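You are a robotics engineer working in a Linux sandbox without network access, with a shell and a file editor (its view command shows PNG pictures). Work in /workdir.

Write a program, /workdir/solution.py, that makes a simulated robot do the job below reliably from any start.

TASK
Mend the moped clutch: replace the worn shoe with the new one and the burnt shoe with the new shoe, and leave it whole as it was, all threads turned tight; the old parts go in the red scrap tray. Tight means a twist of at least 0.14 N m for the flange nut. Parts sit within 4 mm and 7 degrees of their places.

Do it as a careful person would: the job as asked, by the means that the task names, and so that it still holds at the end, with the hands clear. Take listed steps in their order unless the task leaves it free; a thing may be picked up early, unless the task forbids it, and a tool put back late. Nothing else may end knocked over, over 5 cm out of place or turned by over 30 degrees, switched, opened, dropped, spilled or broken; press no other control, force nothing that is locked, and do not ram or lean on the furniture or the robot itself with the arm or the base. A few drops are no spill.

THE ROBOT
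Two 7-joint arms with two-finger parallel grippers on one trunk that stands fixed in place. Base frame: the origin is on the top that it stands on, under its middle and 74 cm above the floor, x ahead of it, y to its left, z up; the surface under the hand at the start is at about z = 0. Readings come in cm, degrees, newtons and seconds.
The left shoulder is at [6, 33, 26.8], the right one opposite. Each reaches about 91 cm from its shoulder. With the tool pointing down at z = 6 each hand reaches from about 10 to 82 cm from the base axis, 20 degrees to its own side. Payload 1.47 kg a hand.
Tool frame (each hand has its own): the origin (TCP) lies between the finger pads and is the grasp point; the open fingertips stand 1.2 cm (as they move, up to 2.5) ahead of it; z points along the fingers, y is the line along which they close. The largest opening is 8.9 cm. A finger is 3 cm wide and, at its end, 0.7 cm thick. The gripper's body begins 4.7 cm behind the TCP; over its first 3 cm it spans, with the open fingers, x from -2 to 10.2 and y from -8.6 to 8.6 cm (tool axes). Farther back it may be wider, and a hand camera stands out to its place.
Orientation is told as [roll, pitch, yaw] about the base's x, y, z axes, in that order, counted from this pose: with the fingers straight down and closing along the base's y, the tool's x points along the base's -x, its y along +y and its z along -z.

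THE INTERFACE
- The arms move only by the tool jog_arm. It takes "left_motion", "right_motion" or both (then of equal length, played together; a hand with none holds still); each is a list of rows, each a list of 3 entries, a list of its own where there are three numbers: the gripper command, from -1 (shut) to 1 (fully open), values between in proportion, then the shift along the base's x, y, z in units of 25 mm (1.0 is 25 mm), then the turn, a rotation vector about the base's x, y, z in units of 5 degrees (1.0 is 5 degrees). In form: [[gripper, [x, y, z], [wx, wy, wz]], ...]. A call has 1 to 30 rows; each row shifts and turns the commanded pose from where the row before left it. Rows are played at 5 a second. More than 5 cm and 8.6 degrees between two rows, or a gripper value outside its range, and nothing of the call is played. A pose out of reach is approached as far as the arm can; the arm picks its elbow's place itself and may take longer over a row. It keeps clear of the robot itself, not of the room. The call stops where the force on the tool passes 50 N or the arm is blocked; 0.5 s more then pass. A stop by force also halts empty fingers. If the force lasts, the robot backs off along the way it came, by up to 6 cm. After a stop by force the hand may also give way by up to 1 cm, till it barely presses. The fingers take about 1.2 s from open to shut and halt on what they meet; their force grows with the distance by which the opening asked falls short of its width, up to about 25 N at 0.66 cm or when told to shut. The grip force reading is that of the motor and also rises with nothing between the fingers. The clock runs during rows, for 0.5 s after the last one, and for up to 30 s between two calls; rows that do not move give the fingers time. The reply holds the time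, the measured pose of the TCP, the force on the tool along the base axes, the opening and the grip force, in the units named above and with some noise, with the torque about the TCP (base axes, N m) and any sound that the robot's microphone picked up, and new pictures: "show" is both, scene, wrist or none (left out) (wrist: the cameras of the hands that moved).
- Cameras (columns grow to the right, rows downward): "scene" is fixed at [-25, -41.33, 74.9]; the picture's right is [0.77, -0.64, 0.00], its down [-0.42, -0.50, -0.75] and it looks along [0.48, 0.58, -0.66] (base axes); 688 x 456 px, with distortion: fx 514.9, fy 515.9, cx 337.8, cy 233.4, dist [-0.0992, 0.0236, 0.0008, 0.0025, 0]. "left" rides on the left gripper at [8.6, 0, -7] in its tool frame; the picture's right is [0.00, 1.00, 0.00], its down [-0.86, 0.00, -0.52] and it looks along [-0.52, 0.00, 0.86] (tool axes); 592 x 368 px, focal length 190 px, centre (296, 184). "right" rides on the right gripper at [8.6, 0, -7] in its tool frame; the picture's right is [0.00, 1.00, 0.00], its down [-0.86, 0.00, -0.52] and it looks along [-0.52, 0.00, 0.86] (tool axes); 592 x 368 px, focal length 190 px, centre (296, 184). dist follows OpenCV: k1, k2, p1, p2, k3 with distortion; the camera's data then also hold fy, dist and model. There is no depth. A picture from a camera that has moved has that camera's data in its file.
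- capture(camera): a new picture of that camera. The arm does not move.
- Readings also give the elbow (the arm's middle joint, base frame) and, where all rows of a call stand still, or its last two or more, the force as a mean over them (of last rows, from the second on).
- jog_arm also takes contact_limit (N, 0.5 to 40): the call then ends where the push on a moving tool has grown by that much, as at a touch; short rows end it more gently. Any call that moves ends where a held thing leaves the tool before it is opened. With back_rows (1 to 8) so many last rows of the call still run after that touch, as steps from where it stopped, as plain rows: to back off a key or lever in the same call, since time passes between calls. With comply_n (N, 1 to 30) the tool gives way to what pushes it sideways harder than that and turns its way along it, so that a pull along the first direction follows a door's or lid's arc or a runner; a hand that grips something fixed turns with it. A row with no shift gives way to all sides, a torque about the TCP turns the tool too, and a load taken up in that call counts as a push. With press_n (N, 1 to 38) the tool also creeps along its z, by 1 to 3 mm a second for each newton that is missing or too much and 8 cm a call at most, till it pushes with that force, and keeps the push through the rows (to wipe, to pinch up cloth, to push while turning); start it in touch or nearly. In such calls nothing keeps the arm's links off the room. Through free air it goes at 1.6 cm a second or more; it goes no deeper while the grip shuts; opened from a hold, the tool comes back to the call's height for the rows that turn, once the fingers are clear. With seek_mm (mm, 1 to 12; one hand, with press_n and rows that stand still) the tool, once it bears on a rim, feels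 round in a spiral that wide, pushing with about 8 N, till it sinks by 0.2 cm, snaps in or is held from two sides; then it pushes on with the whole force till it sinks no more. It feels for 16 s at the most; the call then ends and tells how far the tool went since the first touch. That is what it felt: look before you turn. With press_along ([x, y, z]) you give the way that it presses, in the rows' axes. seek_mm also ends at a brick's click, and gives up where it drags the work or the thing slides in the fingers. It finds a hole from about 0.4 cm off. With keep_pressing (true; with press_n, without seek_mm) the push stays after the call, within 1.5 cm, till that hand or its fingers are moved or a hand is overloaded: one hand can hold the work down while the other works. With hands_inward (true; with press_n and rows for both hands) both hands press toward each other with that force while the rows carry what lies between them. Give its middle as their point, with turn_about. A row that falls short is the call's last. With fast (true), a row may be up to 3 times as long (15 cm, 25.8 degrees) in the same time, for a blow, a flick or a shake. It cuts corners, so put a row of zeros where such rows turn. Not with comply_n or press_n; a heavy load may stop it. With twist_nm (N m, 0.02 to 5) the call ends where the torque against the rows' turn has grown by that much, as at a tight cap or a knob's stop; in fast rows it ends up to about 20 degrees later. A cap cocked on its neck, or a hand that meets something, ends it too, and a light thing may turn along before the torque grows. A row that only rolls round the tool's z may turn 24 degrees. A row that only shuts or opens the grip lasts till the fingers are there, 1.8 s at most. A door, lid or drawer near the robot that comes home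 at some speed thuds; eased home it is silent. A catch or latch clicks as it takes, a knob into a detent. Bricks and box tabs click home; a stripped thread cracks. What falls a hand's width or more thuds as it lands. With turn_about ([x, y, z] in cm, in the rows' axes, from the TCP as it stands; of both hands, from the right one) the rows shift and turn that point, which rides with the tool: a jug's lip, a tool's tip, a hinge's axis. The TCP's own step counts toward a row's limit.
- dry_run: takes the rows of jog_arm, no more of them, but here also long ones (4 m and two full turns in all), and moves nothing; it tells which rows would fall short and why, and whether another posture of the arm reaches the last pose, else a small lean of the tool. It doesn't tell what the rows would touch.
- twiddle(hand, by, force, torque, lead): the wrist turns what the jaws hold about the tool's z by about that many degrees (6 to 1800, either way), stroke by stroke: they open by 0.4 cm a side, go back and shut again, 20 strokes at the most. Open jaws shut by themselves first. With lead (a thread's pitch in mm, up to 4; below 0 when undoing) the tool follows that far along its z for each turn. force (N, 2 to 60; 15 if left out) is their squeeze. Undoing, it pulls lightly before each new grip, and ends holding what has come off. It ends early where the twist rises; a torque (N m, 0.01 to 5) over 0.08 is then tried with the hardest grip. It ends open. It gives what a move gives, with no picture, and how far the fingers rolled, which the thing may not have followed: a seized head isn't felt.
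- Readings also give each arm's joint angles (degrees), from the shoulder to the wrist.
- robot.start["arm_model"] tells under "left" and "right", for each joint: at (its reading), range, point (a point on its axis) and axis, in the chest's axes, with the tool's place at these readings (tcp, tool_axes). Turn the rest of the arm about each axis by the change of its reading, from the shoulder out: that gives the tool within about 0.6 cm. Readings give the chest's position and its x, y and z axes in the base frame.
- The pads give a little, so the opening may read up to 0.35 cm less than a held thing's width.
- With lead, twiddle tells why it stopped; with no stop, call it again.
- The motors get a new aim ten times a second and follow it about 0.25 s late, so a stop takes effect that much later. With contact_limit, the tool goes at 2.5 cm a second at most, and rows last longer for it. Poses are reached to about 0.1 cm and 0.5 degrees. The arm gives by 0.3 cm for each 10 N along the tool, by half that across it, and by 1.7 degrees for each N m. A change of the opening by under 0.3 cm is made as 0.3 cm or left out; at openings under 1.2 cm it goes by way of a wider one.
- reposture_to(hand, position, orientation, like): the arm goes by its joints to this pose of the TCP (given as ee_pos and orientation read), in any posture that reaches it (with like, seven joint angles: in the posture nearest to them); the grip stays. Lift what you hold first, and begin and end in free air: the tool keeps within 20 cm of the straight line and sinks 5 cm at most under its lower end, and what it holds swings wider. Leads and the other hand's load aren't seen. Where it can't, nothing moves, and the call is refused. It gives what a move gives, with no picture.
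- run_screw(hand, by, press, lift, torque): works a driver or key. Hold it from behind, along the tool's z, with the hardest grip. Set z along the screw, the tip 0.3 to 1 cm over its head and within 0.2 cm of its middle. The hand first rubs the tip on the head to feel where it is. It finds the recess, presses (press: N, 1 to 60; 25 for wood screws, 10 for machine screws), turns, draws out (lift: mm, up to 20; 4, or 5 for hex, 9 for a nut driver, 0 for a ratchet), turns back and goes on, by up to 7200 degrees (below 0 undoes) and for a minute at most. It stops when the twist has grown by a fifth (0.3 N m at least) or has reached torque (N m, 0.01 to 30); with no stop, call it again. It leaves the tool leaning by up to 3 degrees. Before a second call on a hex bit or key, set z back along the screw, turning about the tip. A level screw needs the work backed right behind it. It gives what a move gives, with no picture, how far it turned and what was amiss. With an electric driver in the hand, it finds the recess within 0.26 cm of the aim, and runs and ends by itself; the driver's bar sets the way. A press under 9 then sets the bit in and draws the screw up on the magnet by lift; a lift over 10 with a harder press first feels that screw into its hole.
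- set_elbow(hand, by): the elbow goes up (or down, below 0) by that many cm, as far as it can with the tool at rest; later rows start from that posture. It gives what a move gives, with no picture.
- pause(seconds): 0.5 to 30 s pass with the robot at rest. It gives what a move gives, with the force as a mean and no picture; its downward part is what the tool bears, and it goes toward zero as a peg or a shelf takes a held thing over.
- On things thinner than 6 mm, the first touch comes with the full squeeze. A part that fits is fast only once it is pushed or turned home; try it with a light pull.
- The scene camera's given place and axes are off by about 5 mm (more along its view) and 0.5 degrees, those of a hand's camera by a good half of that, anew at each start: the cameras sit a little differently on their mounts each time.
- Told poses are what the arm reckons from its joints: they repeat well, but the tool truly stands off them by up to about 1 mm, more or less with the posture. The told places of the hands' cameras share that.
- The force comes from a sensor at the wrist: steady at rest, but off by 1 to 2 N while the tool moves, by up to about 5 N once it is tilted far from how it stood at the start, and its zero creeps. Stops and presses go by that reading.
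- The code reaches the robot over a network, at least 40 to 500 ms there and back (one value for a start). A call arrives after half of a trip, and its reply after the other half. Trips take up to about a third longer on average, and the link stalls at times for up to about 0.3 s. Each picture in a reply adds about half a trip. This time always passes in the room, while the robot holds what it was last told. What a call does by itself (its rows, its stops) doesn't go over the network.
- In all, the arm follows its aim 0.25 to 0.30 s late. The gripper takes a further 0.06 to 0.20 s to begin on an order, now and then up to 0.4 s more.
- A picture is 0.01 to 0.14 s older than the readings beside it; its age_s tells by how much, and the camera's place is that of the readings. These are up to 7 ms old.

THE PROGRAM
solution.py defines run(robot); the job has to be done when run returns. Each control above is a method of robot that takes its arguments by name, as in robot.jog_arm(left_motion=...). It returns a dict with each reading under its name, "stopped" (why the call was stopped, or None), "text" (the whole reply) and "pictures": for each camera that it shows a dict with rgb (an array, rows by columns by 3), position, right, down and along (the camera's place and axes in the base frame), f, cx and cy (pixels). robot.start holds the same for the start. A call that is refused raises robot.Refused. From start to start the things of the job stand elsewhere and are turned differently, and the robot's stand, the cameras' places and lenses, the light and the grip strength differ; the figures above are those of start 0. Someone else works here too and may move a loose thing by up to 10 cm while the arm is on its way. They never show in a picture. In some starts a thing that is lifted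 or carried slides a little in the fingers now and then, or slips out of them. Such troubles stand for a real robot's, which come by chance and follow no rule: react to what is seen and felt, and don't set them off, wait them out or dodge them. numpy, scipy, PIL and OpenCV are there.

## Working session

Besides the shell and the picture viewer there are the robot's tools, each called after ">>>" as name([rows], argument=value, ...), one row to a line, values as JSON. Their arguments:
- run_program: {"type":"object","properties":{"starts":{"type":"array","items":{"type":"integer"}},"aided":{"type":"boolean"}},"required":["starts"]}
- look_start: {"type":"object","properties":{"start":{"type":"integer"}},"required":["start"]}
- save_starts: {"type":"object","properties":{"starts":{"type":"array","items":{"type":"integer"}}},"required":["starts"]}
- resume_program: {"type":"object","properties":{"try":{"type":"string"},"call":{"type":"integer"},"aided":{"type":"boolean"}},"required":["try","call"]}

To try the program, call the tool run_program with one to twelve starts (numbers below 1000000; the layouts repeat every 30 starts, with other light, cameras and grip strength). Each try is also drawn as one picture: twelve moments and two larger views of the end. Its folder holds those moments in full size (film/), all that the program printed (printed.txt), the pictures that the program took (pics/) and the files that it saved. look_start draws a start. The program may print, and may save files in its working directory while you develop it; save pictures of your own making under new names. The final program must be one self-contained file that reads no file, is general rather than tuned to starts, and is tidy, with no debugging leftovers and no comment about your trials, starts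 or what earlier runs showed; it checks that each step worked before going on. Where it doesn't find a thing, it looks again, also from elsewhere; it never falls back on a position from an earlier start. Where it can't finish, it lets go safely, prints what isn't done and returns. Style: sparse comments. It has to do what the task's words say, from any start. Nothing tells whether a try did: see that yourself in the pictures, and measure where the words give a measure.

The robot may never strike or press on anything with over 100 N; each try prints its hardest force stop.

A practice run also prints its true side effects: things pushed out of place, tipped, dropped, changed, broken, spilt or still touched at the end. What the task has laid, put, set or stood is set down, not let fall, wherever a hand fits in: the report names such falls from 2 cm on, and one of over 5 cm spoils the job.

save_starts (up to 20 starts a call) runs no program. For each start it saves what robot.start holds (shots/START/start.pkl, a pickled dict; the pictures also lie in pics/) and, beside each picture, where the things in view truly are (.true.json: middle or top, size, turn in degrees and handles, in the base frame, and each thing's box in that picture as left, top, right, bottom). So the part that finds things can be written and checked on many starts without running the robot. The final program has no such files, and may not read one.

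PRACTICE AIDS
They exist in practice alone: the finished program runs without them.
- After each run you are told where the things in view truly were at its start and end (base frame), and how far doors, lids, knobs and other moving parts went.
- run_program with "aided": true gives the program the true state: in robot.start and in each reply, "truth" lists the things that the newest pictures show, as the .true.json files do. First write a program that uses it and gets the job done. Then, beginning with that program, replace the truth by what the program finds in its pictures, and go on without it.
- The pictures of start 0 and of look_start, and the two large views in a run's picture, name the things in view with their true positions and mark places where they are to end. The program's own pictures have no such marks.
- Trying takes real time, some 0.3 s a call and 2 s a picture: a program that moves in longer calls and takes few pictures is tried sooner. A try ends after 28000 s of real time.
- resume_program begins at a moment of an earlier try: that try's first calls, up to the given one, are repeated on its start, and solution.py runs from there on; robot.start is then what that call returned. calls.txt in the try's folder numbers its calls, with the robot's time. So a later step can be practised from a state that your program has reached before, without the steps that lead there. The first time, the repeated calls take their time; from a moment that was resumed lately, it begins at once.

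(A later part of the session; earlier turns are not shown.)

View /workdir/runs/002_start1/pics/000_scene.png

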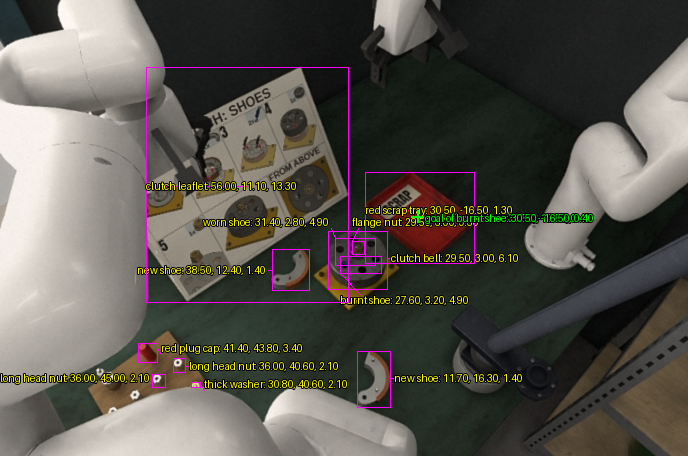

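```bash
cd /workdir; python3 -c "
import pickle,json,glob
for s in range(20):
    d=pickle.load(open(f'shots/{s}/start.pkl','rb'))
    th={}
    for c in ['scene','left','right']:
        for t in json.load(open(f'shots/{s}/pics/000_{c}.true.json'))['things']:
            th[(t['name'],tuple(t.get('centre',t.get('top'))))]=t
    print('---',s,d['pictures']['scene']['position'],d['left_ee_pos'],d['right_ee_pos'], d['chest position'])
    for k,t in sorted(th.items()):
        print('   ',k,t['size'],t['yaw'])
"
python3 -c "
import numpy,scipy,cv2,PIL; print(numpy.__version__,scipy.__version__,cv2.__version__,PIL.__version__)"
```

```text
--- 0 [-25.   -41.33  74.9 ] [33.46, 20.53, 38.8] [37.86, -10.03, 31.16] [0.01, 0.01, 26.8]
    ('blue shoe spring', (14.3, 0.3, 5.9)) [6.1, 1.1, 1.0] 175.0
    ('burnt shoe', (12.6, 3.2, 4.9)) [9.4, 6.2, 2.8] 90.0
    ('clutch bell', (14.5, 3.0, 6.1)) [11.3, 11.2, 5.0] -90.0
    ('clutch leaflet', (46.2, 2.8, 13.3)) [42.0, 19.3, 26.5] -91.0
    ('flange nut', (14.5, 3.0, 9.3)) [2.2, 2.1, 1.3] -90.0
    ('long head nut', (21.0, 40.6, 2.1)) [1.3, 1.5, 2.4] -90.0
    ('new shoe', (13.9, 17.9, 1.4)) [9.4, 6.2, 2.8] -110.0
    ('new shoe', (26.7, 22.9, 1.4)) [9.4, 6.2, 2.8] -31.0
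    ('red plug cap', (26.4, 43.8, 3.4)) [2.0, 2.0, 5.0] -90.0
    ('red scrap tray', (15.5, -16.5, 0.4)) [14.0, 18.0] -90.0
    ('red scrap tray', (15.5, -16.5, 1.3)) [15.0, 19.0, 2.5] -90.0
    ('worn shoe', (16.4, 2.8, 4.9)) [9.4, 6.2, 2.8] -90.0
--- 1 [-6.31 40.03 85.27] [43.67, 27.33, 34.0] [37.1, -12.67, 37.81] [-0.01, 0.0, 26.81]
    ('blue shoe spring', (29.3, 0.3, 5.9)) [6.1, 1.1, 1.0] 175.0
    ('blue shoe spring', (29.7, 5.7, 5.9)) [6.1, 1.1, 1.0] 175.0
    ('burnt shoe', (27.6, 3.2, 4.9)) [9.4, 6.2, 2.8] 90.0
    ('clutch bell', (29.5, 3.0, 6.1)) [11.3, 11.2, 5.0] -90.0
    ('clutch leaflet', (56.0, 11.1, 13.3)) [42.0, 19.3, 26.5] -92.0
    ('flange nut', (29.5, 3.0, 9.3)) [2.2, 2.1, 1.3] -90.0
    ('long head nut', (36.0, 40.6, 2.1)) [1.3, 1.5, 2.4] -90.0
    ('long head nut', (36.0, 45.0, 2.1)) [1.3, 1.5, 2.4] -90.0
    ('new shoe', (11.7, 16.3, 1.4)) [9.4, 6.2, 2.8] 147.0
    ('new shoe', (38.5, 12.4, 1.4)) [9.4, 6.2, 2.8] 123.0
    ('red plug cap', (41.4, 43.8, 3.4)) [2.0, 2.0, 5.0] -90.0
    ('red scrap tray', (30.5, -16.5, 0.4)) [14.0, 18.0] -90.0
    ('red scrap tray', (30.5, -16.5, 1.3)) [15.0, 19.0, 2.5] -90.0
    ('thick washer', (30.8, 40.6, 2.1)) [1.6, 1.6, 0.3] -90.0
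    ('thick washer', (30.8, 45.0, 2.1)) [1.6, 1.6, 0.3] -90.0
    ('worn shoe', (31.4, 2.8, 4.9)) [9.4, 6.2, 2.8] -90.0
--- 2 [-24.47  49.23  68.71] [39.41, 24.25, 34.11] [37.29, -11.94, 34.1] [-0.01, 0.01, 26.79]
    ('blue shoe spring', (19.7, 5.7, 5.9)) [6.1, 1.1, 1.0] 175.0
    ('burnt shoe', (17.6, 3.2, 4.9)) [9.4, 6.2, 2.8] 90.0
    ('clutch bell', (19.5, 3.0, 6.1)) [11.3, 11.2, 5.0] -90.0
    ('clutch leaflet', (51.1, 3.1, 13.3)) [42.0, 19.3, 26.5] -93.0
    ('flange nut', (19.5, 3.0, 9.3)) [2.2, 2.1, 1.3] -90.0
    ('long head nut', (26.0, 40.6, 2.1)) [1.3, 1.5, 2.4] -90.0
    ('long head nut', (26.0, 45.0, 2.1)) [1.3, 1.5, 2.4] -90.0
    ('long head nut', (26.0, 49.4, 2.1)) [1.3, 1.5, 2.4] -90.0
    ('new shoe', (30.5, 12.8, 1.4)) [9.4, 6.2, 2.8] -3.0
    ('new shoe', (32.7, -0.1, 1.4)) [9.4, 6.2, 2.8] 47.0
    ('new spark plug', (31.4, 51.6, 4.7)) [2.4, 2.1, 6.9] -90.0
    ('red plug cap', (31.4, 43.8, 3.4)) [2.0, 2.0, 5.0] -90.0
    ('red scrap tray', (20.5, -16.5, 0.4)) [14.0, 18.0] -90.0
    ('red scrap tray', (20.5, -16.5, 1.3)) [15.0, 19.0, 2.5] -90.0
    ('wooden peg board', (23.8, 47.2, 1.2)) [17.2, 20.4, 2.4] -90.0
    ('worn shoe', (21.4, 2.8, 4.9)) [9.4, 6.2, 2.8] -90.0
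--- 3 [-20.06  38.78  82.25] [34.2, 19.2, 34.54] [38.08, -8.93, 32.14] [-0.01, -0.01, 26.79]
    ('blue shoe spring', (14.7, 5.7, 5.9)) [6.1, 1.1, 1.0] 175.0
    ('burnt shoe', (12.6, 3.2, 4.9)) [9.4, 6.2, 2.8] 90.0
    ('clutch bell', (14.5, 3.0, 6.1)) [11.3, 11.2, 5.0] -90.0
    ('clutch leaflet', (47.4, 5.4, 13.3)) [42.0, 19.3, 26.5] -89.0
    ('flange nut', (14.5, 3.0, 9.3)) [2.2, 2.1, 1.3] -90.0
    ('long head nut', (21.0, 40.6, 2.1)) [1.3, 1.5, 2.4] -90.0
    ('long head nut', (21.0, 45.0, 2.1)) [1.3, 1.5, 2.4] -90.0
    ('new shoe', (15.5, 18.9, 1.4)) [9.4, 6.2, 2.8] 130.0
    ('new shoe', (28.3, 6.7, 1.4)) [9.4, 6.2, 2.8] -69.0
    ('red plug cap', (26.4, 43.8, 3.4)) [2.0, 2.0, 5.0] -90.0
    ('red scrap tray', (15.5, -16.5, 0.4)) [14.0, 18.0] -90.0
    ('red scrap tray', (15.5, -16.5, 1.3)) [15.0, 19.0, 2.5] -90.0
    ('thick washer', (15.8, 40.6, 2.1)) [1.6, 1.6, 0.3] -90.0
    ('worn shoe', (16.4, 2.8, 4.9)) [9.4, 6.2, 2.8] -90.0
--- 4 [-31.22  71.15 100.99] [37.64, 27.0, 37.81] [37.88, -9.92, 36.89] [-0.02, 0.01, 26.82]
    ('blue shoe spring', (24.3, 5.3, 5.9)) [6.1, 1.1, 1.0] 175.0
    ('blue shoe spring', (24.7, 10.7, 5.9)) [6.1, 1.1, 1.0] 175.0
    ('burnt shoe', (22.5, 8.2, 4.9)) [9.4, 6.2, 2.8] 90.0
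    ('clutch bell', (24.5, 8.0, 6.1)) [11.3, 11.2, 5.0] -90.0
    ('clutch leaflet', (55.4, -1.2, 13.3)) [42.0, 19.3, 26.5] -89.0
    ('flange nut', (24.5, 8.0, 9.3)) [2.2, 2.1, 1.3] -90.0
    ('hollow dowel', (20.6, 45.6, 1.6)) [1.0, 1.0, 1.4] -90.0
    ('long head nut', (31.0, 45.6, 2.1)) [1.3, 1.5, 2.4] -90.0
    ('long head nut', (31.0, 50.0, 2.1)) [1.3, 1.5, 2.4] -90.0
    ('new shoe', (16.3, 25.6, 1.4)) [9.4, 6.2, 2.8] -87.0
    ('new shoe', (34.9, 8.2, 1.4)) [9.4, 6.2, 2.8] -37.0
    ('red plug cap', (36.4, 48.8, 3.4)) [2.0, 2.0, 5.0] -90.0
    ('red scrap tray', (25.5, -11.5, 0.4)) [14.0, 18.0] -90.0
    ('red scrap tray', (25.5, -11.5, 1.3)) [15.0, 19.0, 2.5] -90.0
    ('thick washer', (25.8, 45.6, 2.1)) [1.6, 1.6, 0.3] -90.0
    ('worn shoe', (26.4, 7.8, 4.9)) [9.4, 6.2, 2.8] -90.0
--- 5 [ -0.25 -17.53  98.71] [47.87, 36.4, 29.97] [37.39, -11.5, 33.88] [0.01, -0.01, 26.8]
    ('blue shoe spring', (24.3, 0.3, 5.9)) [6.1, 1.1, 1.0] 175.0
    ('blue shoe spring', (24.7, 5.7, 5.9)) [6.1, 1.1, 1.0] 175.0
    ('burnt shoe', (22.6, 3.2, 4.9)) [9.4, 6.2, 2.8] 90.0
    ('clutch bell', (24.5, 3.0, 6.1)) [11.3, 11.2, 5.0] -90.0
    ('clutch leaflet', (53.9, -3.8, 13.3)) [42.0, 19.3, 26.5] -87.0
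    ('flange nut', (24.5, 3.0, 9.3)) [2.2, 2.1, 1.3] -90.0
    ('long head nut', (31.0, 40.6, 2.1)) [1.3, 1.5, 2.4] -90.0
    ('long head nut', (31.0, 45.0, 2.1)) [1.3, 1.5, 2.4] -90.0
    ('long head nut', (31.0, 49.4, 2.1)) [1.3, 1.5, 2.4] -90.0
    ('new shoe', (22.0, 27.8, 1.4)) [9.4, 6.2, 2.8] 61.0
    ('new shoe', (38.3, 28.9, 1.4)) [9.4, 6.2, 2.8] 106.0
    ('new spark plug', (36.4, 51.6, 4.7)) [2.4, 2.1, 6.9] -90.0
    ('red plug cap', (36.4, 43.8, 3.4)) [2.0, 2.0, 5.0] -90.0
    ('red scrap tray', (25.5, -16.5, 0.4)) [14.0, 18.0] -90.0
    ('red scrap tray', (25.5, -16.5, 1.3)) [15.0, 19.0, 2.5] -90.0
    ('worn shoe', (26.4, 2.8, 4.9)) [9.4, 6.2, 2.8] -90.0
--- 6 [-9.15  3.47 94.63] [37.95, 26.5, 30.72] [39.03, -3.22, 30.73] [-0.01, 0.01, 26.8]
    ('blue shoe spring', (29.3, 5.3, 5.9)) [6.1, 1.1, 1.0] 175.0
    ('blue shoe spring', (29.7, 10.7, 5.9)) [6.1, 1.1, 1.0] 175.0
    ('burnt shoe', (27.5, 8.2, 4.9)) [9.4, 6.2, 2.8] 90.0
    ('clutch bell', (29.5, 8.0, 6.1)) [11.3, 11.2, 5.0] -90.0
    ('clutch leaflet', (58.1, 1.8, 13.3)) [42.0, 19.3, 26.5] -90.0
    ('flange nut', (29.5, 8.0, 9.3)) [2.2, 2.1, 1.3] -90.0
    ('hollow dowel', (25.6, 45.6, 1.6)) [1.0, 1.0, 1.4] -90.0
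    ('long head nut', (36.0, 45.6, 2.1)) [1.3, 1.5, 2.4] -90.0
    ('long head nut', (36.0, 50.0, 2.1)) [1.3, 1.5, 2.4] -90.0
    ('new shoe', (20.1, 23.4, 1.4)) [9.4, 6.2, 2.8] -142.0
    ('new shoe', (39.6, 22.6, 1.4)) [9.4, 6.2, 2.8] -158.0
    ('red plug cap', (41.4, 48.8, 3.4)) [2.0, 2.0, 5.0] -90.0
    ('red scrap tray', (30.5, -11.5, 0.4)) [14.0, 18.0] -90.0
    ('red scrap tray', (30.5, -11.5, 1.3)) [15.0, 19.0, 2.5] -90.0
    ('thick washer', (30.8, 45.6, 2.1)) [1.6, 1.6, 0.3] -90.0
    ('worn shoe', (31.4, 7.8, 4.9)) [9.4, 6.2, 2.8] -90.0
--- 7 [ -9.1    7.68 108.96] [37.84, 51.71, 34.74] [46.31, 1.03, 36.55] [0.02, -0.0, 26.8]
    ('burnt shoe', (12.6, 8.2, 4.9)) [9.4, 6.2, 2.8] 90.0
    ('clutch bell', (14.5, 8.0, 6.1)) [11.3, 11.2, 5.0] -90.0
    ('clutch leaflet', (47.3, 1.8, 13.3)) [42.0, 19.3, 26.5] -91.0
    ('engine leaflet', (46.4, 74.0, 13.3)) [42.0, 19.3, 26.5] -90.0
    ('flange nut', (14.5, 8.0, 9.3)) [2.2, 2.1, 1.3] -90.0
    ('long head nut', (21.0, 45.6, 2.1)) [1.3, 1.5, 2.4] -90.0
    ('long head nut', (21.0, 50.0, 2.1)) [1.3, 1.5, 2.4] -90.0
    ('long head nut', (21.0, 54.4, 2.1)) [1.3, 1.5, 2.4] -90.0
    ('long head nut', (21.0, 58.8, 2.1)) [1.3, 1.5, 2.4] -90.0
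    ('new shoe', (0.4, 20.4, 1.4)) [9.4, 6.2, 2.8] -164.0
    ('new shoe', (22.1, 28.4, 1.4)) [9.4, 6.2, 2.8] 166.0
    ('new spark plug', (26.4, 56.6, 4.7)) [2.4, 2.1, 6.9] -90.0
    ('red plug cap', (26.4, 48.8, 3.4)) [2.0, 2.0, 5.0] -90.0
    ('red scrap tray', (15.5, -11.5, 0.4)) [14.0, 18.0] -90.0
    ('wooden peg board', (18.8, 52.2, 1.2)) [17.2, 20.4, 2.4] -90.0
    ('worn shoe', (16.4, 7.8, 4.9)) [9.4, 6.2, 2.8] -90.0
--- 8 [  9.11  -4.44 103.8 ] [44.52, 12.75, 28.51] [33.06, -20.95, 35.56] [0.01, 0.01, 26.81]
    ('blue shoe spring', (29.7, -4.3, 5.9)) [6.1, 1.1, 1.0] 175.0
    ('burnt shoe', (27.6, -6.8, 4.9)) [9.4, 6.2, 2.8] 90.0
    ('clutch bell', (29.5, -7.0, 6.1)) [11.3, 11.2, 5.0] -90.0
    ('clutch leaflet', (60.9, -8.3, 13.3)) [42.0, 19.3, 26.5] -88.0
    ('flange nut', (29.5, -7.0, 9.3)) [2.2, 2.1, 1.3] -90.0
    ('hollow dowel', (25.6, 30.6, 1.6)) [1.0, 1.0, 1.4] -90.0
    ('long head nut', (36.0, 30.6, 2.1)) [1.3, 1.5, 2.4] -90.0
    ('long head nut', (36.0, 35.0, 2.1)) [1.3, 1.5, 2.4] -90.0
    ('new shoe', (13.1, 16.8, 1.4)) [9.4, 6.2, 2.8] -123.0
    ('new shoe', (29.5, 15.7, 1.4)) [9.4, 6.2, 2.8] -57.0
    ('red plug cap', (41.4, 33.8, 3.4)) [2.0, 2.0, 5.0] -90.0
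    ('red scrap tray', (30.5, -26.5, 0.4)) [14.0, 18.0] -90.0
    ('red scrap tray', (30.5, -26.5, 1.3)) [15.0, 19.0, 2.5] -90.0
    ('thick washer', (30.8, 30.6, 2.1)) [1.6, 1.6, 0.3] -90.0
    ('thick washer', (30.8, 35.0, 2.1)) [1.6, 1.6, 0.3] -90.0
    ('worn shoe', (31.4, -7.2, 4.9)) [9.4, 6.2, 2.8] -90.0
--- 9 [-17.19 -31.61  78.21] [36.61, 28.4, 31.5] [38.54, -7.12, 37.15] [0.01, 0.0, 26.81]
    ('blue shoe spring', (24.3, 5.3, 5.9)) [6.1, 1.1, 1.0] 175.0
    ('blue shoe spring', (24.7, 10.7, 5.9)) [6.1, 1.1, 1.0] 175.0
    ('burnt shoe', (22.5, 8.2, 4.9)) [9.4, 6.2, 2.8] 90.0
    ('clutch bell', (24.5, 8.0, 6.1)) [11.3, 11.2, 5.0] -90.0
    ('clutch leaflet', (56.1, -0.6, 13.3)) [42.0, 19.3, 26.5] -94.0
    ('flange nut', (24.5, 8.0, 9.3)) [2.2, 2.1, 1.3] -90.0
    ('hollow dowel', (20.6, 45.6, 1.6)) [1.0, 1.0, 1.4] -90.0
    ('long head nut', (31.0, 45.6, 2.1)) [1.3, 1.5, 2.4] -90.0
    ('long head nut', (31.0, 50.0, 2.1)) [1.3, 1.5, 2.4] -90.0
    ('new shoe', (9.8, 17.0, 1.4)) [9.4, 6.2, 2.8] -138.0
    ('new shoe', (38.4, 9.4, 1.4)) [9.4, 6.2, 2.8] 171.0
    ('red plug cap', (36.4, 48.8, 3.4)) [2.0, 2.0, 5.0] -90.0
    ('red scrap tray', (25.5, -11.5, 0.4)) [14.0, 18.0] -90.0
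    ('thick washer', (25.8, 45.6, 2.1)) [1.6, 1.6, 0.3] -90.0
    ('thick washer', (25.8, 50.0, 2.1)) [1.6, 1.6, 0.3] -90.0
    ('worn shoe', (26.4, 7.8, 4.9)) [9.4, 6.2, 2.8] -90.0
--- 10 [11.7  63.39 60.2 ] [52.68, 9.02, 36.33] [40.61, -22.2, 32.43] [-0.0, -0.01, 26.8]
    ('blue shoe spring', (29.3, -9.7, 5.9)) [6.1, 1.1, 1.0] 175.0
    ('blue shoe spring', (29.7, -4.3, 5.9)) [6.1, 1.1, 1.0] 175.0
    ('burnt shoe', (27.6, -6.8, 4.9)) [9.4, 6.2, 2.8] 90.0
    ('clutch bell', (29.5, -7.0, 6.1)) [11.3, 11.2, 5.0] -90.0
    ('clutch leaflet', (59.2, -13.1, 13.3)) [42.0, 19.3, 26.5] -93.0
    ('flange nut', (29.5, -7.0, 9.3)) [2.2, 2.1, 1.3] -90.0
    ('long head nut', (36.0, 30.6, 2.1)) [1.3, 1.5, 2.4] -90.0
    ('new shoe', (16.7, 15.3, 1.4)) [9.4, 6.2, 2.8] -124.0
    ('new shoe', (48.0, 17.9, 1.4)) [9.4, 6.2, 2.8] -173.0
    ('red plug cap', (41.4, 33.8, 3.4)) [2.0, 2.0, 5.0] -90.0
    ('red scrap tray', (30.5, -26.5, 0.4)) [14.0, 18.0] -90.0
    ('red scrap tray', (30.5, -26.5, 1.3)) [15.0, 19.0, 2.5] -90.0
    ('worn shoe', (31.4, -7.2, 4.9)) [9.4, 6.2, 2.8] -90.0
--- 11 [-11.97 -50.37  86.96] [38.62, 6.59, 31.5] [34.33, -31.11, 38.0] [0.0, -0.01, 26.81]
    ('blue shoe spring', (29.3, -9.7, 5.9)) [6.1, 1.1, 1.0] 175.0
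    ('blue shoe spring', (29.7, -4.3, 5.9)) [6.1, 1.1, 1.0] 175.0
    ('burnt shoe', (27.6, -6.8, 4.9)) [9.4, 6.2, 2.8] 90.0
    ('clutch bell', (29.5, -7.0, 6.1)) [11.3, 11.2, 5.0] -90.0
    ('clutch leaflet', (55.8, 3.7, 13.3)) [42.0, 19.3, 26.5] -87.0
    ('flange nut', (29.5, -7.0, 9.3)) [2.2, 2.1, 1.3] -90.0
    ('hollow dowel', (25.6, 30.6, 1.6)) [1.0, 1.0, 1.4] -90.0
    ('long head nut', (36.0, 30.6, 2.1)) [1.3, 1.5, 2.4] -90.0
    ('long head nut', (36.0, 35.0, 2.1)) [1.3, 1.5, 2.4] -90.0
    ('new shoe', (12.2, 8.5, 1.4)) [9.4, 6.2, 2.8] 8.0
    ('new shoe', (34.4, 17.1, 1.4)) [9.4, 6.2, 2.8] 73.0
    ('red plug cap', (41.4, 33.8, 3.4)) [2.0, 2.0, 5.0] -90.0
    ('red scrap tray', (30.5, -26.5, 0.4)) [14.0, 18.0] -90.0
    ('red scrap tray', (30.5, -26.5, 1.3)) [15.0, 19.0, 2.5] -90.0
    ('thick washer', (30.8, 30.6, 2.1)) [1.6, 1.6, 0.3] -90.0
    ('worn shoe', (31.4, -7.2, 4.9)) [9.4, 6.2, 2.8] -90.0
--- 12 [ -9.02 -52.64  77.51] [37.04, 12.68, 30.86] [41.05, -21.35, 29.59] [0.01, -0.02, 26.79]
    ('blue shoe spring', (24.3, -4.7, 5.9)) [6.1, 1.1, 1.0] 175.0
    ('blue shoe spring', (24.7, 0.7, 5.9)) [6.1, 1.1, 1.0] 175.0
    ('burnt shoe', (22.6, -1.8, 4.9)) [9.4, 6.2, 2.8] 90.0
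    ('clutch bell', (24.5, -2.0, 6.1)) [11.3, 11.2, 5.0] -90.0
    ('clutch leaflet', (55.9, -2.9, 13.3)) [42.0, 19.3, 26.5] -89.0
    ('flange nut', (24.5, -2.0, 9.3)) [2.2, 2.1, 1.3] -90.0
    ('hollow dowel', (20.6, 35.6, 1.6)) [1.0, 1.0, 1.4] -90.0
    ('long head nut', (31.0, 35.6, 2.1)) [1.3, 1.5, 2.4] -90.0
    ('long head nut', (31.0, 40.0, 2.1)) [1.3, 1.5, 2.4] -90.0
    ('new shoe', (15.1, 19.5, 1.4)) [9.4, 6.2, 2.8] -56.0
    ('new shoe', (37.9, 1.8, 1.4)) [9.4, 6.2, 2.8] 130.0
    ('red plug cap', (36.4, 38.8, 3.4)) [2.0, 2.0, 5.0] -90.0
    ('red scrap tray', (25.5, -21.5, 0.4)) [14.0, 18.0] -90.0
    ('red scrap tray', (25.5, -21.5, 1.3)) [15.0, 19.0, 2.5] -90.0
    ('thick washer', (25.8, 35.6, 2.1)) [1.6, 1.6, 0.3] -90.0
    ('worn shoe', (26.4, -2.2, 4.9)) [9.4, 6.2, 2.8] -90.0
--- 13 [-8.01 49.96 83.85] [33.76, 31.64, 35.59] [52.13, -2.06, 30.82] [-0.0, 0.0, 26.79]
    ('blue shoe spring', (24.7, 10.7, 5.9)) [6.1, 1.1, 1.0] 175.0
    ('burnt shoe', (22.6, 8.2, 4.9)) [9.4, 6.2, 2.8] 90.0
    ('clutch bell', (24.5, 8.0, 6.1)) [11.3, 11.2, 5.0] -90.0
    ('clutch leaflet', (51.1, 4.0, 13.3)) [42.0, 19.3, 26.5] -92.0
    ('flange nut', (24.5, 8.0, 9.3)) [2.2, 2.1, 1.3] -90.0
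    ('hollow dowel', (20.6, 45.6, 1.6)) [1.0, 1.0, 1.4] -90.0
    ('long head nut', (31.0, 45.6, 2.1)) [1.3, 1.5, 2.4] -90.0
    ('long head nut', (31.0, 50.0, 2.1)) [1.3, 1.5, 2.4] -90.0
    ('long head nut', (31.0, 54.4, 2.1)) [1.3, 1.5, 2.4] -90.0
    ('new shoe', (34.2, 25.7, 1.4)) [9.4, 6.2, 2.8] 74.0
    ('new spark plug', (36.4, 56.6, 4.7)) [2.4, 2.1, 6.9] -90.0
    ('red plug cap', (36.4, 48.8, 3.4)) [2.0, 2.0, 5.0] -90.0
    ('red scrap tray', (25.5, -11.5, 0.4)) [14.0, 18.0] -90.0
    ('thick washer', (25.8, 45.6, 2.1)) [1.6, 1.6, 0.3] -90.0
    ('thick washer', (25.8, 50.0, 2.1)) [1.6, 1.6, 0.3] -90.0
    ('worn shoe', (26.4, 7.8, 4.9)) [9.4, 6.2, 2.8] -90.0
--- 14 [  2.44 -11.2   97.01] [42.25, 18.85, 28.51] [36.55, -14.01, 36.17] [0.01, -0.0, 26.81]
    ('blue shoe spring', (29.3, 0.3, 5.9)) [6.1, 1.1, 1.0] 175.0
    ('blue shoe spring', (29.7, 5.7, 5.9)) [6.1, 1.1, 1.0] 175.0
    ('burnt shoe', (27.6, 3.2, 4.9)) [9.4, 6.2, 2.8] 90.0
    ('clutch bell', (29.5, 3.0, 6.1)) [11.3, 11.2, 5.0] -90.0
    ('clutch leaflet', (61.6, 9.8, 13.3)) [42.0, 19.3, 26.5] -86.0
    ('flange nut', (29.5, 3.0, 9.3)) [2.2, 2.1, 1.3] -90.0
    ('hollow dowel', (25.6, 40.6, 1.6)) [1.0, 1.0, 1.4] -90.0
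    ('long head nut', (36.0, 40.6, 2.1)) [1.3, 1.5, 2.4] -90.0
    ('long head nut', (36.0, 45.0, 2.1)) [1.3, 1.5, 2.4] -90.0
    ('new shoe', (20.8, 19.0, 1.4)) [9.4, 6.2, 2.8] -10.0
    ('new shoe', (34.4, 18.6, 1.4)) [9.4, 6.2, 2.8] 91.0
    ('red plug cap', (41.4, 43.8, 3.4)) [2.0, 2.0, 5.0] -90.0
    ('red scrap tray', (30.5, -16.5, 0.4)) [14.0, 18.0] -90.0
    ('red scrap tray', (30.5, -16.5, 1.3)) [15.0, 19.0, 2.5] -90.0
    ('thick washer', (30.8, 40.6, 2.1)) [1.6, 1.6, 0.3] -90.0
    ('worn shoe', (31.4, 2.8, 4.9)) [9.4, 6.2, 2.8] -90.0
--- 15 [-15.1  -45.03  84.65] [37.62, 10.81, 37.6] [36.66, -28.3, 36.28] [-0.01, -0.02, 26.8]
    ('blue shoe spring', (19.3, -4.7, 5.9)) [6.1, 1.1, 1.0] 175.0
    ('burnt shoe', (17.6, -1.8, 4.9)) [9.4, 6.2, 2.8] 90.0
    ('clutch bell', (19.5, -2.0, 6.1)) [11.3, 11.2, 5.0] -90.0
    ('clutch leaflet', (52.2, -12.9, 13.3)) [42.0, 19.3, 26.5] -89.0
    ('flange nut', (19.5, -2.0, 9.3)) [2.2, 2.1, 1.3] -90.0
    ('long head nut', (26.0, 35.6, 2.1)) [1.3, 1.5, 2.4] -90.0
    ('new shoe', (19.5, 13.4, 1.4)) [9.4, 6.2, 2.8] 48.0
    ('new shoe', (32.9, -1.0, 1.4)) [9.4, 6.2, 2.8] 104.0
    ('red plug cap', (31.4, 38.8, 3.4)) [2.0, 2.0, 5.0] -90.0
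    ('red scrap tray', (20.5, -21.5, 0.4)) [14.0, 18.0] -90.0
    ('red scrap tray', (20.5, -21.5, 1.3)) [15.0, 19.0, 2.5] -90.0
    ('worn shoe', (21.4, -2.2, 4.9)) [9.4, 6.2, 2.8] -90.0
--- 16 [  4.5    3.34 100.82] [37.52, 11.14, 30.43] [43.65, -15.12, 28.33] [0.01, 0.01, 26.81]
    ('blue shoe spring', (24.7, 0.7, 5.9)) [6.1, 1.1, 1.0] 175.0
    ('burnt shoe', (22.6, -1.8, 4.9)) [9.4, 6.2, 2.8] 90.0
    ('clutch bell', (24.5, -2.0, 6.1)) [11.3, 11.2, 5.0] -90.0
    ('clutch leaflet', (54.9, -2.0, 13.3)) [42.0, 19.3, 26.5] -89.0
    ('flange nut', (24.5, -2.0, 9.3)) [2.2, 2.1, 1.3] -90.0
    ('hollow dowel', (20.6, 35.6, 1.6)) [1.0, 1.0, 1.4] -90.0
    ('long head nut', (31.0, 35.6, 2.1)) [1.3, 1.5, 2.4] -90.0
    ('long head nut', (31.0, 40.0, 2.1)) [1.3, 1.5, 2.4] -90.0
    ('new shoe', (25.0, 24.2, 1.4)) [9.4, 6.2, 2.8] -125.0
    ('new shoe', (27.9, 11.6, 1.4)) [9.4, 6.2, 2.8] -41.0
    ('red plug cap', (36.4, 38.8, 3.4)) [2.0, 2.0, 5.0] -90.0
    ('red scrap tray', (25.5, -21.5, 0.4)) [14.0, 18.0] -90.0
    ('red scrap tray', (25.5, -21.5, 1.3)) [15.0, 19.0, 2.5] -90.0
    ('thick washer', (25.8, 35.6, 2.1)) [1.6, 1.6, 0.3] -90.0
    ('thick washer', (25.8, 40.0, 2.1)) [1.6, 1.6, 0.3] -90.0
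    ('worn shoe', (26.4, -2.2, 4.9)) [9.4, 6.2, 2.8] -90.0
--- 17 [  1.66  -0.56 105.98] [38.63, 25.43, 29.91] [37.58, -11.14, 30.47] [0.02, -0.01, 26.79]
    ('blue shoe spring', (19.7, 5.7, 5.9)) [6.1, 1.1, 1.0] 175.0
    ('burnt shoe', (17.6, 3.2, 4.9)) [9.4, 6.2, 2.8] 90.0
    ('clutch bell', (19.5, 3.0, 6.1)) [11.3, 11.2, 5.0] -90.0
    ('clutch leaflet', (52.4, 1.1, 13.3)) [42.0, 19.3, 26.5] -89.0
    ('flange nut', (19.5, 3.0, 9.3)) [2.2, 2.1, 1.3] -90.0
    ('long head nut', (26.0, 40.6, 2.1)) [1.3, 1.5, 2.4] -90.0
    ('long head nut', (26.0, 45.0, 2.1)) [1.3, 1.5, 2.4] -90.0
    ('new shoe', (1.1, 11.2, 1.4)) [9.4, 6.2, 2.8] 89.0
    ('new shoe', (27.2, 27.2, 1.4)) [9.4, 6.2, 2.8] 143.0
    ('new spark plug', (31.4, 51.6, 4.7)) [2.4, 2.1, 6.9] -90.0
    ('red plug cap', (31.4, 43.8, 3.4)) [2.0, 2.0, 5.0] -90.0
    ('red scrap tray', (20.5, -16.5, 0.4)) [14.0, 18.0] -90.0
    ('red scrap tray', (20.5, -16.5, 1.3)) [15.0, 19.0, 2.5] -90.0
    ('thick washer', (20.8, 40.6, 2.1)) [1.6, 1.6, 0.3] -90.0
    ('thick washer', (20.8, 45.0, 2.1)) [1.6, 1.6, 0.3] -90.0
    ('worn shoe', (21.4, 2.8, 4.9)) [9.4, 6.2, 2.8] -90.0
--- 18 [-25.4  -30.53  90.49] [44.39, 47.41, 33.7] [46.22, -1.6, 28.87] [-0.01, 0.01, 26.79]
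    ('burnt shoe', (17.6, 8.2, 4.9)) [9.4, 6.2, 2.8] 90.0
    ('clutch bell', (19.5, 8.0, 6.1)) [11.3, 11.2, 5.0] -90.0
    ('clutch leaflet', (50.4, 7.5, 13.3)) [42.0, 19.3, 26.5] -93.0
    ('engine leaflet', (51.4, 74.0, 13.3)) [42.0, 19.3, 26.5] -90.0
    ('flange nut', (19.5, 8.0, 9.3)) [2.2, 2.1, 1.3] -90.0
    ('new shoe', (6.0, 12.9, 1.4)) [9.4, 6.2, 2.8] 115.0
    ('new shoe', (30.0, 31.5, 1.4)) [9.4, 6.2, 2.8] 127.0
    ('new spark plug', (31.4, 56.6, 4.7)) [2.4, 2.1, 6.9] -90.0
    ('red plug cap', (31.4, 48.8, 3.4)) [2.0, 2.0, 5.0] -90.0
    ('red scrap tray', (20.5, -11.5, 0.4)) [14.0, 18.0] -90.0
    ('red scrap tray', (20.5, -11.5, 1.3)) [15.0, 19.0, 2.5] -90.0
    ('wooden peg board', (23.8, 52.2, 1.2)) [17.2, 20.4, 2.4] -90.0
    ('worn shoe', (21.4, 7.8, 4.9)) [9.4, 6.2, 2.8] -90.0
--- 19 [ 8.91 68.05 71.24] [38.2, 26.12, 35.2] [36.96, -12.86, 31.85] [0.0, -0.01, 26.79]
    ('blue shoe spring', (29.3, 0.3, 5.9)) [6.1, 1.1, 1.0] 175.0
    ('blue shoe spring', (29.7, 5.7, 5.9)) [6.1, 1.1, 1.0] 175.0
    ('burnt shoe', (27.6, 3.2, 4.9)) [9.4, 6.2, 2.8] 90.0
    ('clutch bell', (29.5, 3.0, 6.1)) [11.3, 11.2, 5.0] -90.0
    ('clutch leaflet', (57.8, -3.8, 13.3)) [42.0, 19.3, 26.5] -105.0
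    ('flange nut', (29.5, 3.0, 9.3)) [2.2, 2.1, 1.3] -90.0
    ('hollow dowel', (25.6, 40.6, 1.6)) [1.0, 1.0, 1.4] -90.0
    ('long head nut', (36.0, 40.6, 2.1)) [1.3, 1.5, 2.4] -90.0
    ('long head nut', (36.0, 45.0, 2.1)) [1.3, 1.5, 2.4] -90.0
    ('new shoe', (16.1, 8.0, 1.4)) [9.4, 6.2, 2.8] 126.0
    ('new shoe', (18.6, 23.3, 1.4)) [9.4, 6.2, 2.8] -120.0
    ('red plug cap', (41.4, 43.8, 3.4)) [2.0, 2.0, 5.0] -90.0
    ('red scrap tray', (30.5, -16.5, 0.4)) [14.0, 18.0] -90.0
    ('red scrap tray', (30.5, -16.5, 1.3)) [15.0, 19.0, 2.5] -90.0
    ('thick washer', (30.8, 40.6, 2.1)) [1.6, 1.6, 0.3] -90.0
    ('worn shoe', (31.4, 2.8, 4.9)) [9.4, 6.2, 2.8] -90.0
2.3.5 1.16.1 4.12.0 12.3.0
```

```bash
cd /workdir; mkdir -p v; python3 -c "
import pickle,numpy as np,cv2
ims=[pickle.load(open(f'shots/{s}/start.pkl','rb'))['pictures']['scene']['rgb'] for s in range(20)]
print([i.shape for i in ims])
for k in range(2):
    sub=[cv2.resize(i,(688,456)) for i in ims[k*9:k*9+9]]
    m=np.vstack([np.hstack(sub[r*3:r*3+3]) for r in range(3)])
    cv2.imwrite(f'v/scenes{k}.png',m[...,::-1])
"
```

```text
[(456, 688, 3), (456, 688, 3), (456, 688, 3), (456, 688, 3), (456, 688, 3), (456, 688, 3), (456, 688, 3), (456, 688, 3), (456, 688, 3), (456, 688, 3), (456, 688, 3), (456, 688, 3), (456, 688, 3), (456, 688, 3), (456, 688, 3), (456, 688, 3), (456, 688, 3), (456, 688, 3), (456, 688, 3), (456, 688, 3)]
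```

View /workdir/v/scenes0.png

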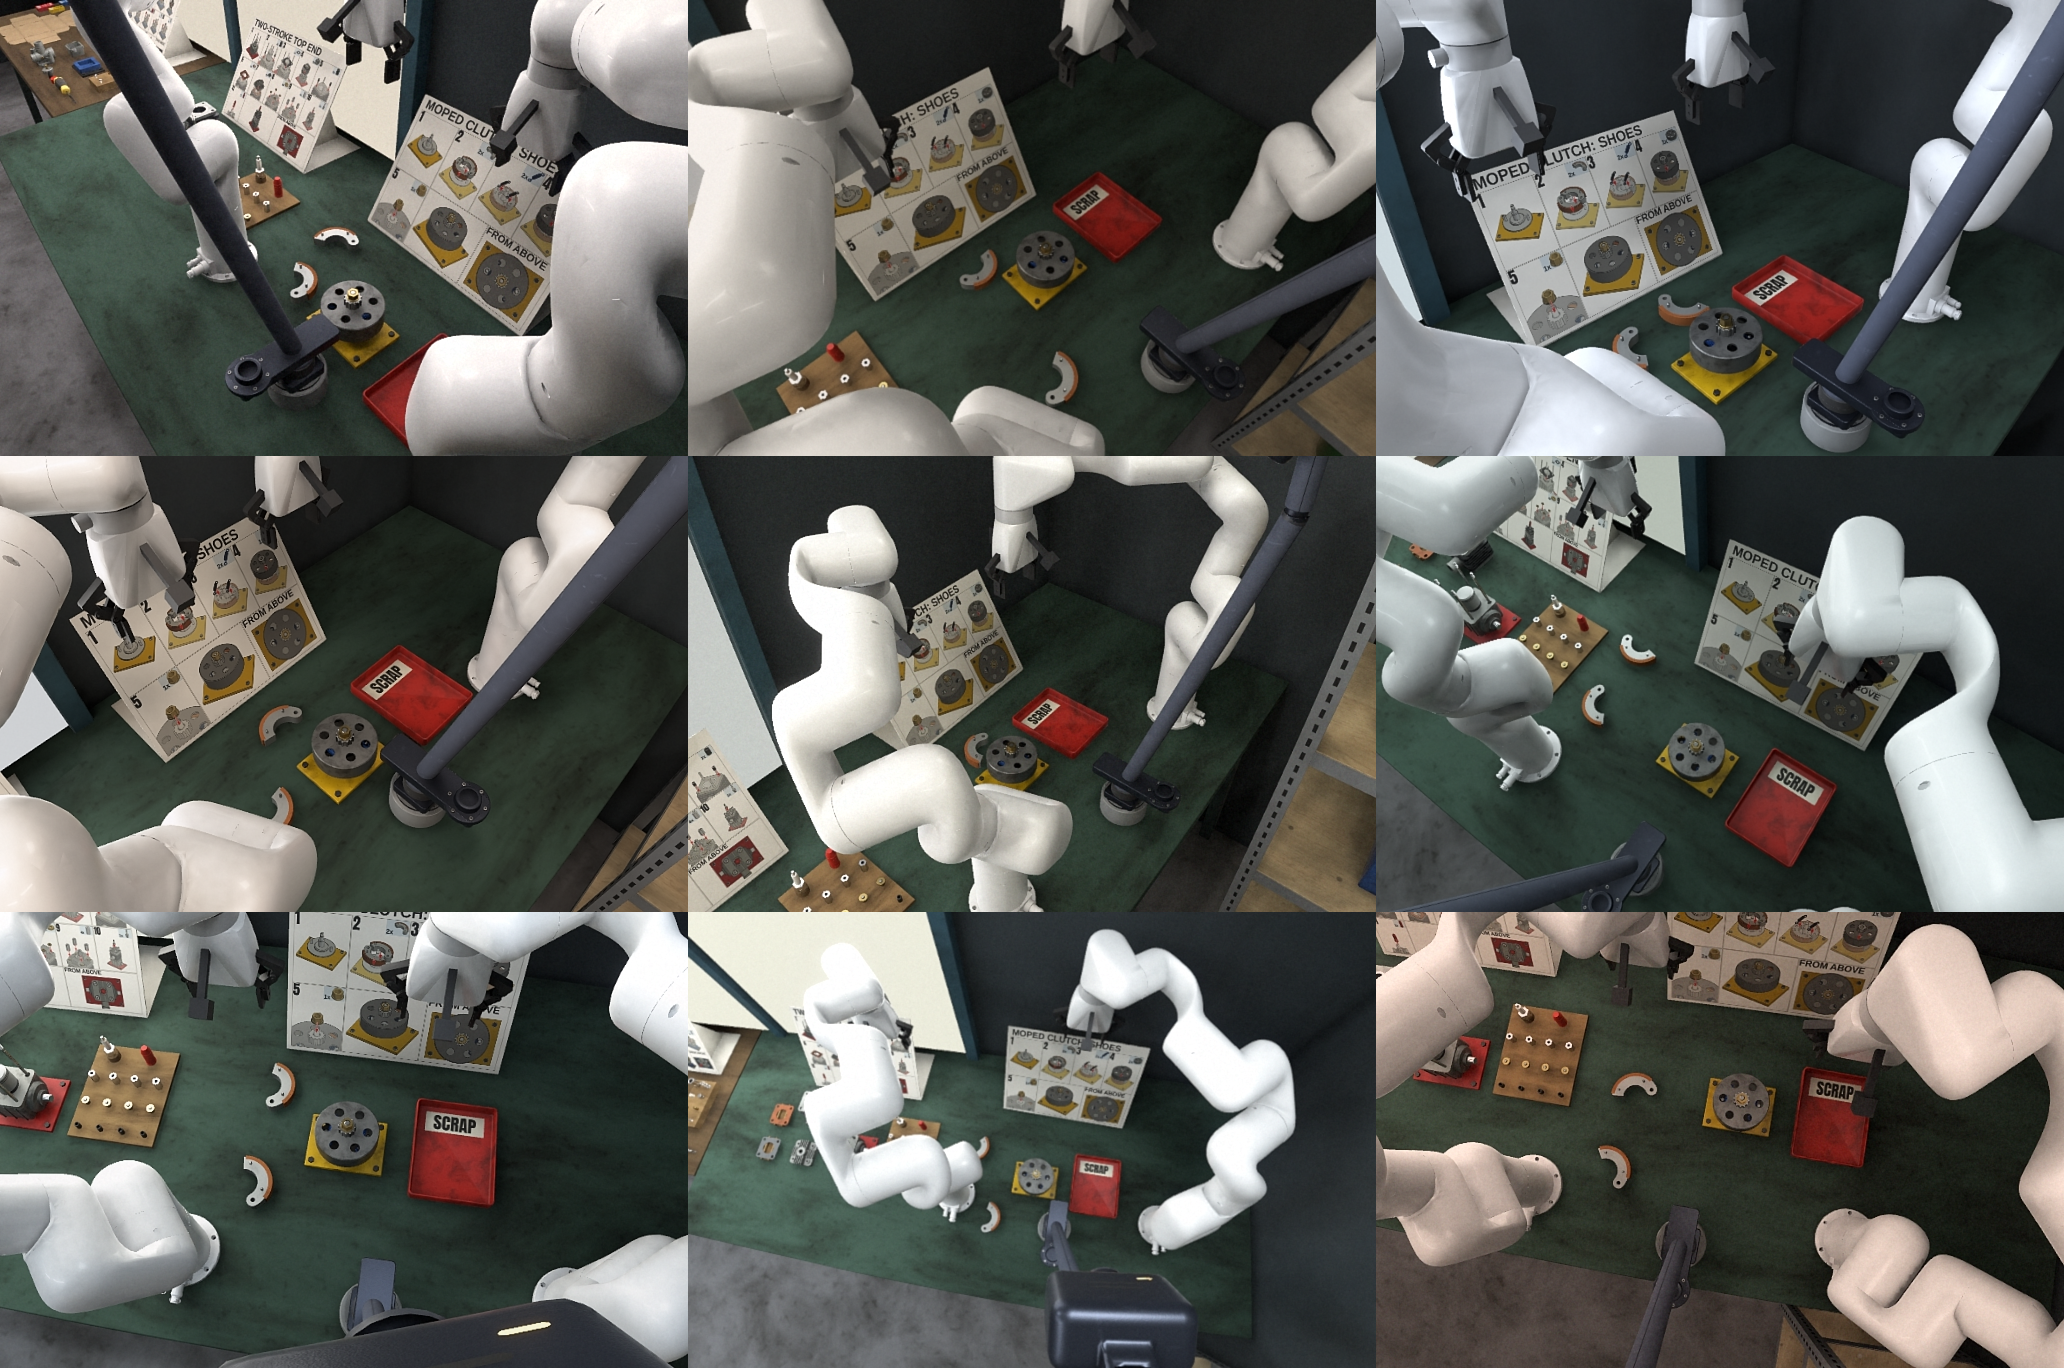

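>>> save_starts(starts=[20,21,22,23,24,25,26,27,28,29])

```text
shots/20: start.pkl, pics/000_scene.true.json, pics/000_right.true.json, pics/000_left.true.json
shots/21: start.pkl, pics/000_scene.true.json, pics/000_right.true.json, pics/000_left.true.json
shots/22: start.pkl, pics/000_scene.true.json, pics/000_right.true.json, pics/000_left.true.json
shots/23: start.pkl, pics/000_scene.true.json, pics/000_right.true.json, pics/000_left.true.json
shots/24: start.pkl, pics/000_scene.true.json, pics/000_right.true.json, pics/000_left.true.json
shots/25: start.pkl, pics/000_scene.true.json, pics/000_right.true.json, pics/000_left.true.json
shots/26: start.pkl, pics/000_scene.true.json, pics/000_right.true.json, pics/000_left.true.json
shots/27: start.pkl, pics/000_scene.true.json, pics/000_right.true.json, pics/000_left.true.json
shots/28: start.pkl, pics/000_scene.true.json, pics/000_right.true.json, pics/000_left.true.json
shots/29: start.pkl, pics/000_scene.true.json, pics/000_right.true.json, pics/000_left.true.json
```

```bash
cd /workdir; cat > truth.py <<'E'
import json,pickle
def things(s):
    th={}
    for c in ['scene','left','right']:
        for t in json.load(open(f'/workdir/shots/{s}/pics/000_{c}.true.json'))['things']:
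            th[(t['name'],tuple(t.get('centre',t.get('top'))))]=t
    return list(th.values())
def start(s): return pickle.load(open(f'/workdir/shots/{s}/start.pkl','rb'))
E
python3 -c "
from truth import *
for s in range(30):
    T=things(s); d=start(s)
    b=[t for t in T if t['name']=='clutch bell'][0]
    l=[t for t in T if t['name']=='clutch leaflet'][0]
    print(s,b['centre'][:2],b['yaw'],'leaf',l['centre'][:2],l['yaw'],[(t['centre'][:2],t['yaw']) for t in T if t['name']=='new shoe'],d['left_ee_pos'],d['right_ee_pos'])
names=set()
for s in range(30): names|={t['name'] for t in things(s)}
print(names)
"
```

```text
0 [14.5, 3.0] -90.0 leaf [46.2, 2.8] -91.0 [([13.9, 17.9], -110.0), ([26.7, 22.9], -31.0)] [33.46, 20.53, 38.8] [37.86, -10.03, 31.16]
1 [29.5, 3.0] -90.0 leaf [56.0, 11.1] -92.0 [([38.5, 12.4], 123.0), ([11.7, 16.3], 147.0)] [43.67, 27.33, 34.0] [37.1, -12.67, 37.81]
2 [19.5, 3.0] -90.0 leaf [51.1, 3.1] -93.0 [([30.5, 12.8], -3.0), ([32.7, -0.1], 47.0)] [39.41, 24.25, 34.11] [37.29, -11.94, 34.1]
3 [14.5, 3.0] -90.0 leaf [47.4, 5.4] -89.0 [([15.5, 18.9], 130.0), ([28.3, 6.7], -69.0)] [34.2, 19.2, 34.54] [38.08, -8.93, 32.14]
4 [24.5, 8.0] -90.0 leaf [55.4, -1.2] -89.0 [([34.9, 8.2], -37.0), ([16.3, 25.6], -87.0)] [37.64, 27.0, 37.81] [37.88, -9.92, 36.89]
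5 [24.5, 3.0] -90.0 leaf [53.9, -3.8] -87.0 [([38.3, 28.9], 106.0), ([22.0, 27.8], 61.0)] [47.87, 36.4, 29.97] [37.39, -11.5, 33.88]
6 [29.5, 8.0] -90.0 leaf [58.1, 1.8] -90.0 [([20.1, 23.4], -142.0), ([39.6, 22.6], -158.0)] [37.95, 26.5, 30.72] [39.03, -3.22, 30.73]
7 [14.5, 8.0] -90.0 leaf [47.3, 1.8] -91.0 [([0.4, 20.4], -164.0), ([22.1, 28.4], 166.0)] [37.84, 51.71, 34.74] [46.31, 1.03, 36.55]
8 [29.5, -7.0] -90.0 leaf [60.9, -8.3] -88.0 [([13.1, 16.8], -123.0), ([29.5, 15.7], -57.0)] [44.52, 12.75, 28.51] [33.06, -20.95, 35.56]
9 [24.5, 8.0] -90.0 leaf [56.1, -0.6] -94.0 [([38.4, 9.4], 171.0), ([9.8, 17.0], -138.0)] [36.61, 28.4, 31.5] [38.54, -7.12, 37.15]
10 [29.5, -7.0] -90.0 leaf [59.2, -13.1] -93.0 [([48.0, 17.9], -173.0), ([16.7, 15.3], -124.0)] [52.68, 9.02, 36.33] [40.61, -22.2, 32.43]
11 [29.5, -7.0] -90.0 leaf [55.8, 3.7] -87.0 [([12.2, 8.5], 8.0), ([34.4, 17.1], 73.0)] [38.62, 6.59, 31.5] [34.33, -31.11, 38.0]
12 [24.5, -2.0] -90.0 leaf [55.9, -2.9] -89.0 [([15.1, 19.5], -56.0), ([37.9, 1.8], 130.0)] [37.04, 12.68, 30.86] [41.05, -21.35, 29.59]
13 [24.5, 8.0] -90.0 leaf [51.1, 4.0] -92.0 [([34.2, 25.7], 74.0)] [33.76, 31.64, 35.59] [52.13, -2.06, 30.82]
14 [29.5, 3.0] -90.0 leaf [61.6, 9.8] -86.0 [([34.4, 18.6], 91.0), ([20.8, 19.0], -10.0)] [42.25, 18.85, 28.51] [36.55, -14.01, 36.17]
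15 [19.5, -2.0] -90.0 leaf [52.2, -12.9] -89.0 [([32.9, -1.0], 104.0), ([19.5, 13.4], 48.0)] [37.62, 10.81, 37.6] [36.66, -28.3, 36.28]
16 [24.5, -2.0] -90.0 leaf [54.9, -2.0] -89.0 [([25.0, 24.2], -125.0), ([27.9, 11.6], -41.0)] [37.52, 11.14, 30.43] [43.65, -15.12, 28.33]
17 [19.5, 3.0] -90.0 leaf [52.4, 1.1] -89.0 [([1.1, 11.2], 89.0), ([27.2, 27.2], 143.0)] [38.63, 25.43, 29.91] [37.58, -11.14, 30.47]
18 [19.5, 8.0] -90.0 leaf [50.4, 7.5] -93.0 [([6.0, 12.9], 115.0), ([30.0, 31.5], 127.0)] [44.39, 47.41, 33.7] [46.22, -1.6, 28.87]
19 [29.5, 3.0] -90.0 leaf [57.8, -3.8] -105.0 [([18.6, 23.3], -120.0), ([16.1, 8.0], 126.0)] [38.2, 26.12, 35.2] [36.96, -12.86, 31.85]
20 [19.5, 3.0] -90.0 leaf [50.1, -6.6] -93.0 [([30.3, 5.7], -39.0), ([3.8, 21.6], 169.0)] [35.68, 16.18, 37.07] [37.05, -12.78, 32.94]
21 [19.5, -2.0] -90.0 leaf [51.6, -9.5] -87.0 [([22.3, 22.7], 45.0), ([31.6, 3.4], 173.0)] [36.53, 14.06, 32.41] [35.82, -15.86, 31.81]
22 [14.5, 3.0] -90.0 leaf [44.7, -6.2] -82.0 [([2.8, 16.5], 171.0), ([24.3, 18.4], 25.0)] [39.76, 23.72, 28.77] [48.48, -8.76, 30.89]
23 [29.5, 3.0] -90.0 leaf [59.7, 2.8] -88.0 [([6.1, 17.9], -115.0), ([41.2, 26.2], -91.0)] [35.28, 17.0, 38.76] [36.3, -14.65, 38.29]
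24 [19.5, 8.0] -90.0 leaf [50.5, 8.6] -89.0 [([13.0, 21.6], -172.0), ([30.2, 21.2], -130.0)] [33.3, 38.5, 37.75] [46.24, -0.49, 30.42]
25 [29.5, -7.0] -90.0 leaf [56.8, -0.1] -91.0 [([17.9, 19.1], -27.0), ([32.2, 18.0], 102.0)] [38.74, 5.64, 29.15] [40.1, -23.04, 28.15]
26 [24.5, 13.0] -90.0 leaf [52.8, 22.3] -86.0 [([18.8, 40.4], -138.0), ([33.7, 33.2], -18.0)] [35.62, 53.29, 32.92] [38.72, 5.81, 31.75]
27 [14.5, 3.0] -90.0 leaf [43.6, 2.9] -86.0 [([25.2, -1.8], 154.0), ([12.3, 21.4], 68.0)] [43.15, 16.73, 29.29] [36.25, -14.82, 38.74]
28 [29.5, 3.0] -90.0 leaf [61.7, 2.2] -93.0 [([8.3, 15.0], 17.0), ([33.4, 16.8], -49.0)] [34.5, 18.54, 36.32] [36.26, -14.76, 36.03]
29 [29.5, 3.0] -90.0 leaf [58.6, 11.0] -83.0 [([24.6, 17.5], 12.0), ([38.0, 16.3], -99.0)] [35.85, 15.87, 37.57] [38.37, -7.98, 38.07]
{'worn shoe', 'hollow dowel', 'long head nut', 'blue shoe spring', 'red scrap tray', 'thick washer', 'new spark plug', 'new shoe', 'flange nut', 'red plug cap', 'engine leaflet', 'wooden peg board', 'clutch bell', 'burnt shoe', 'clutch leaflet'}
```

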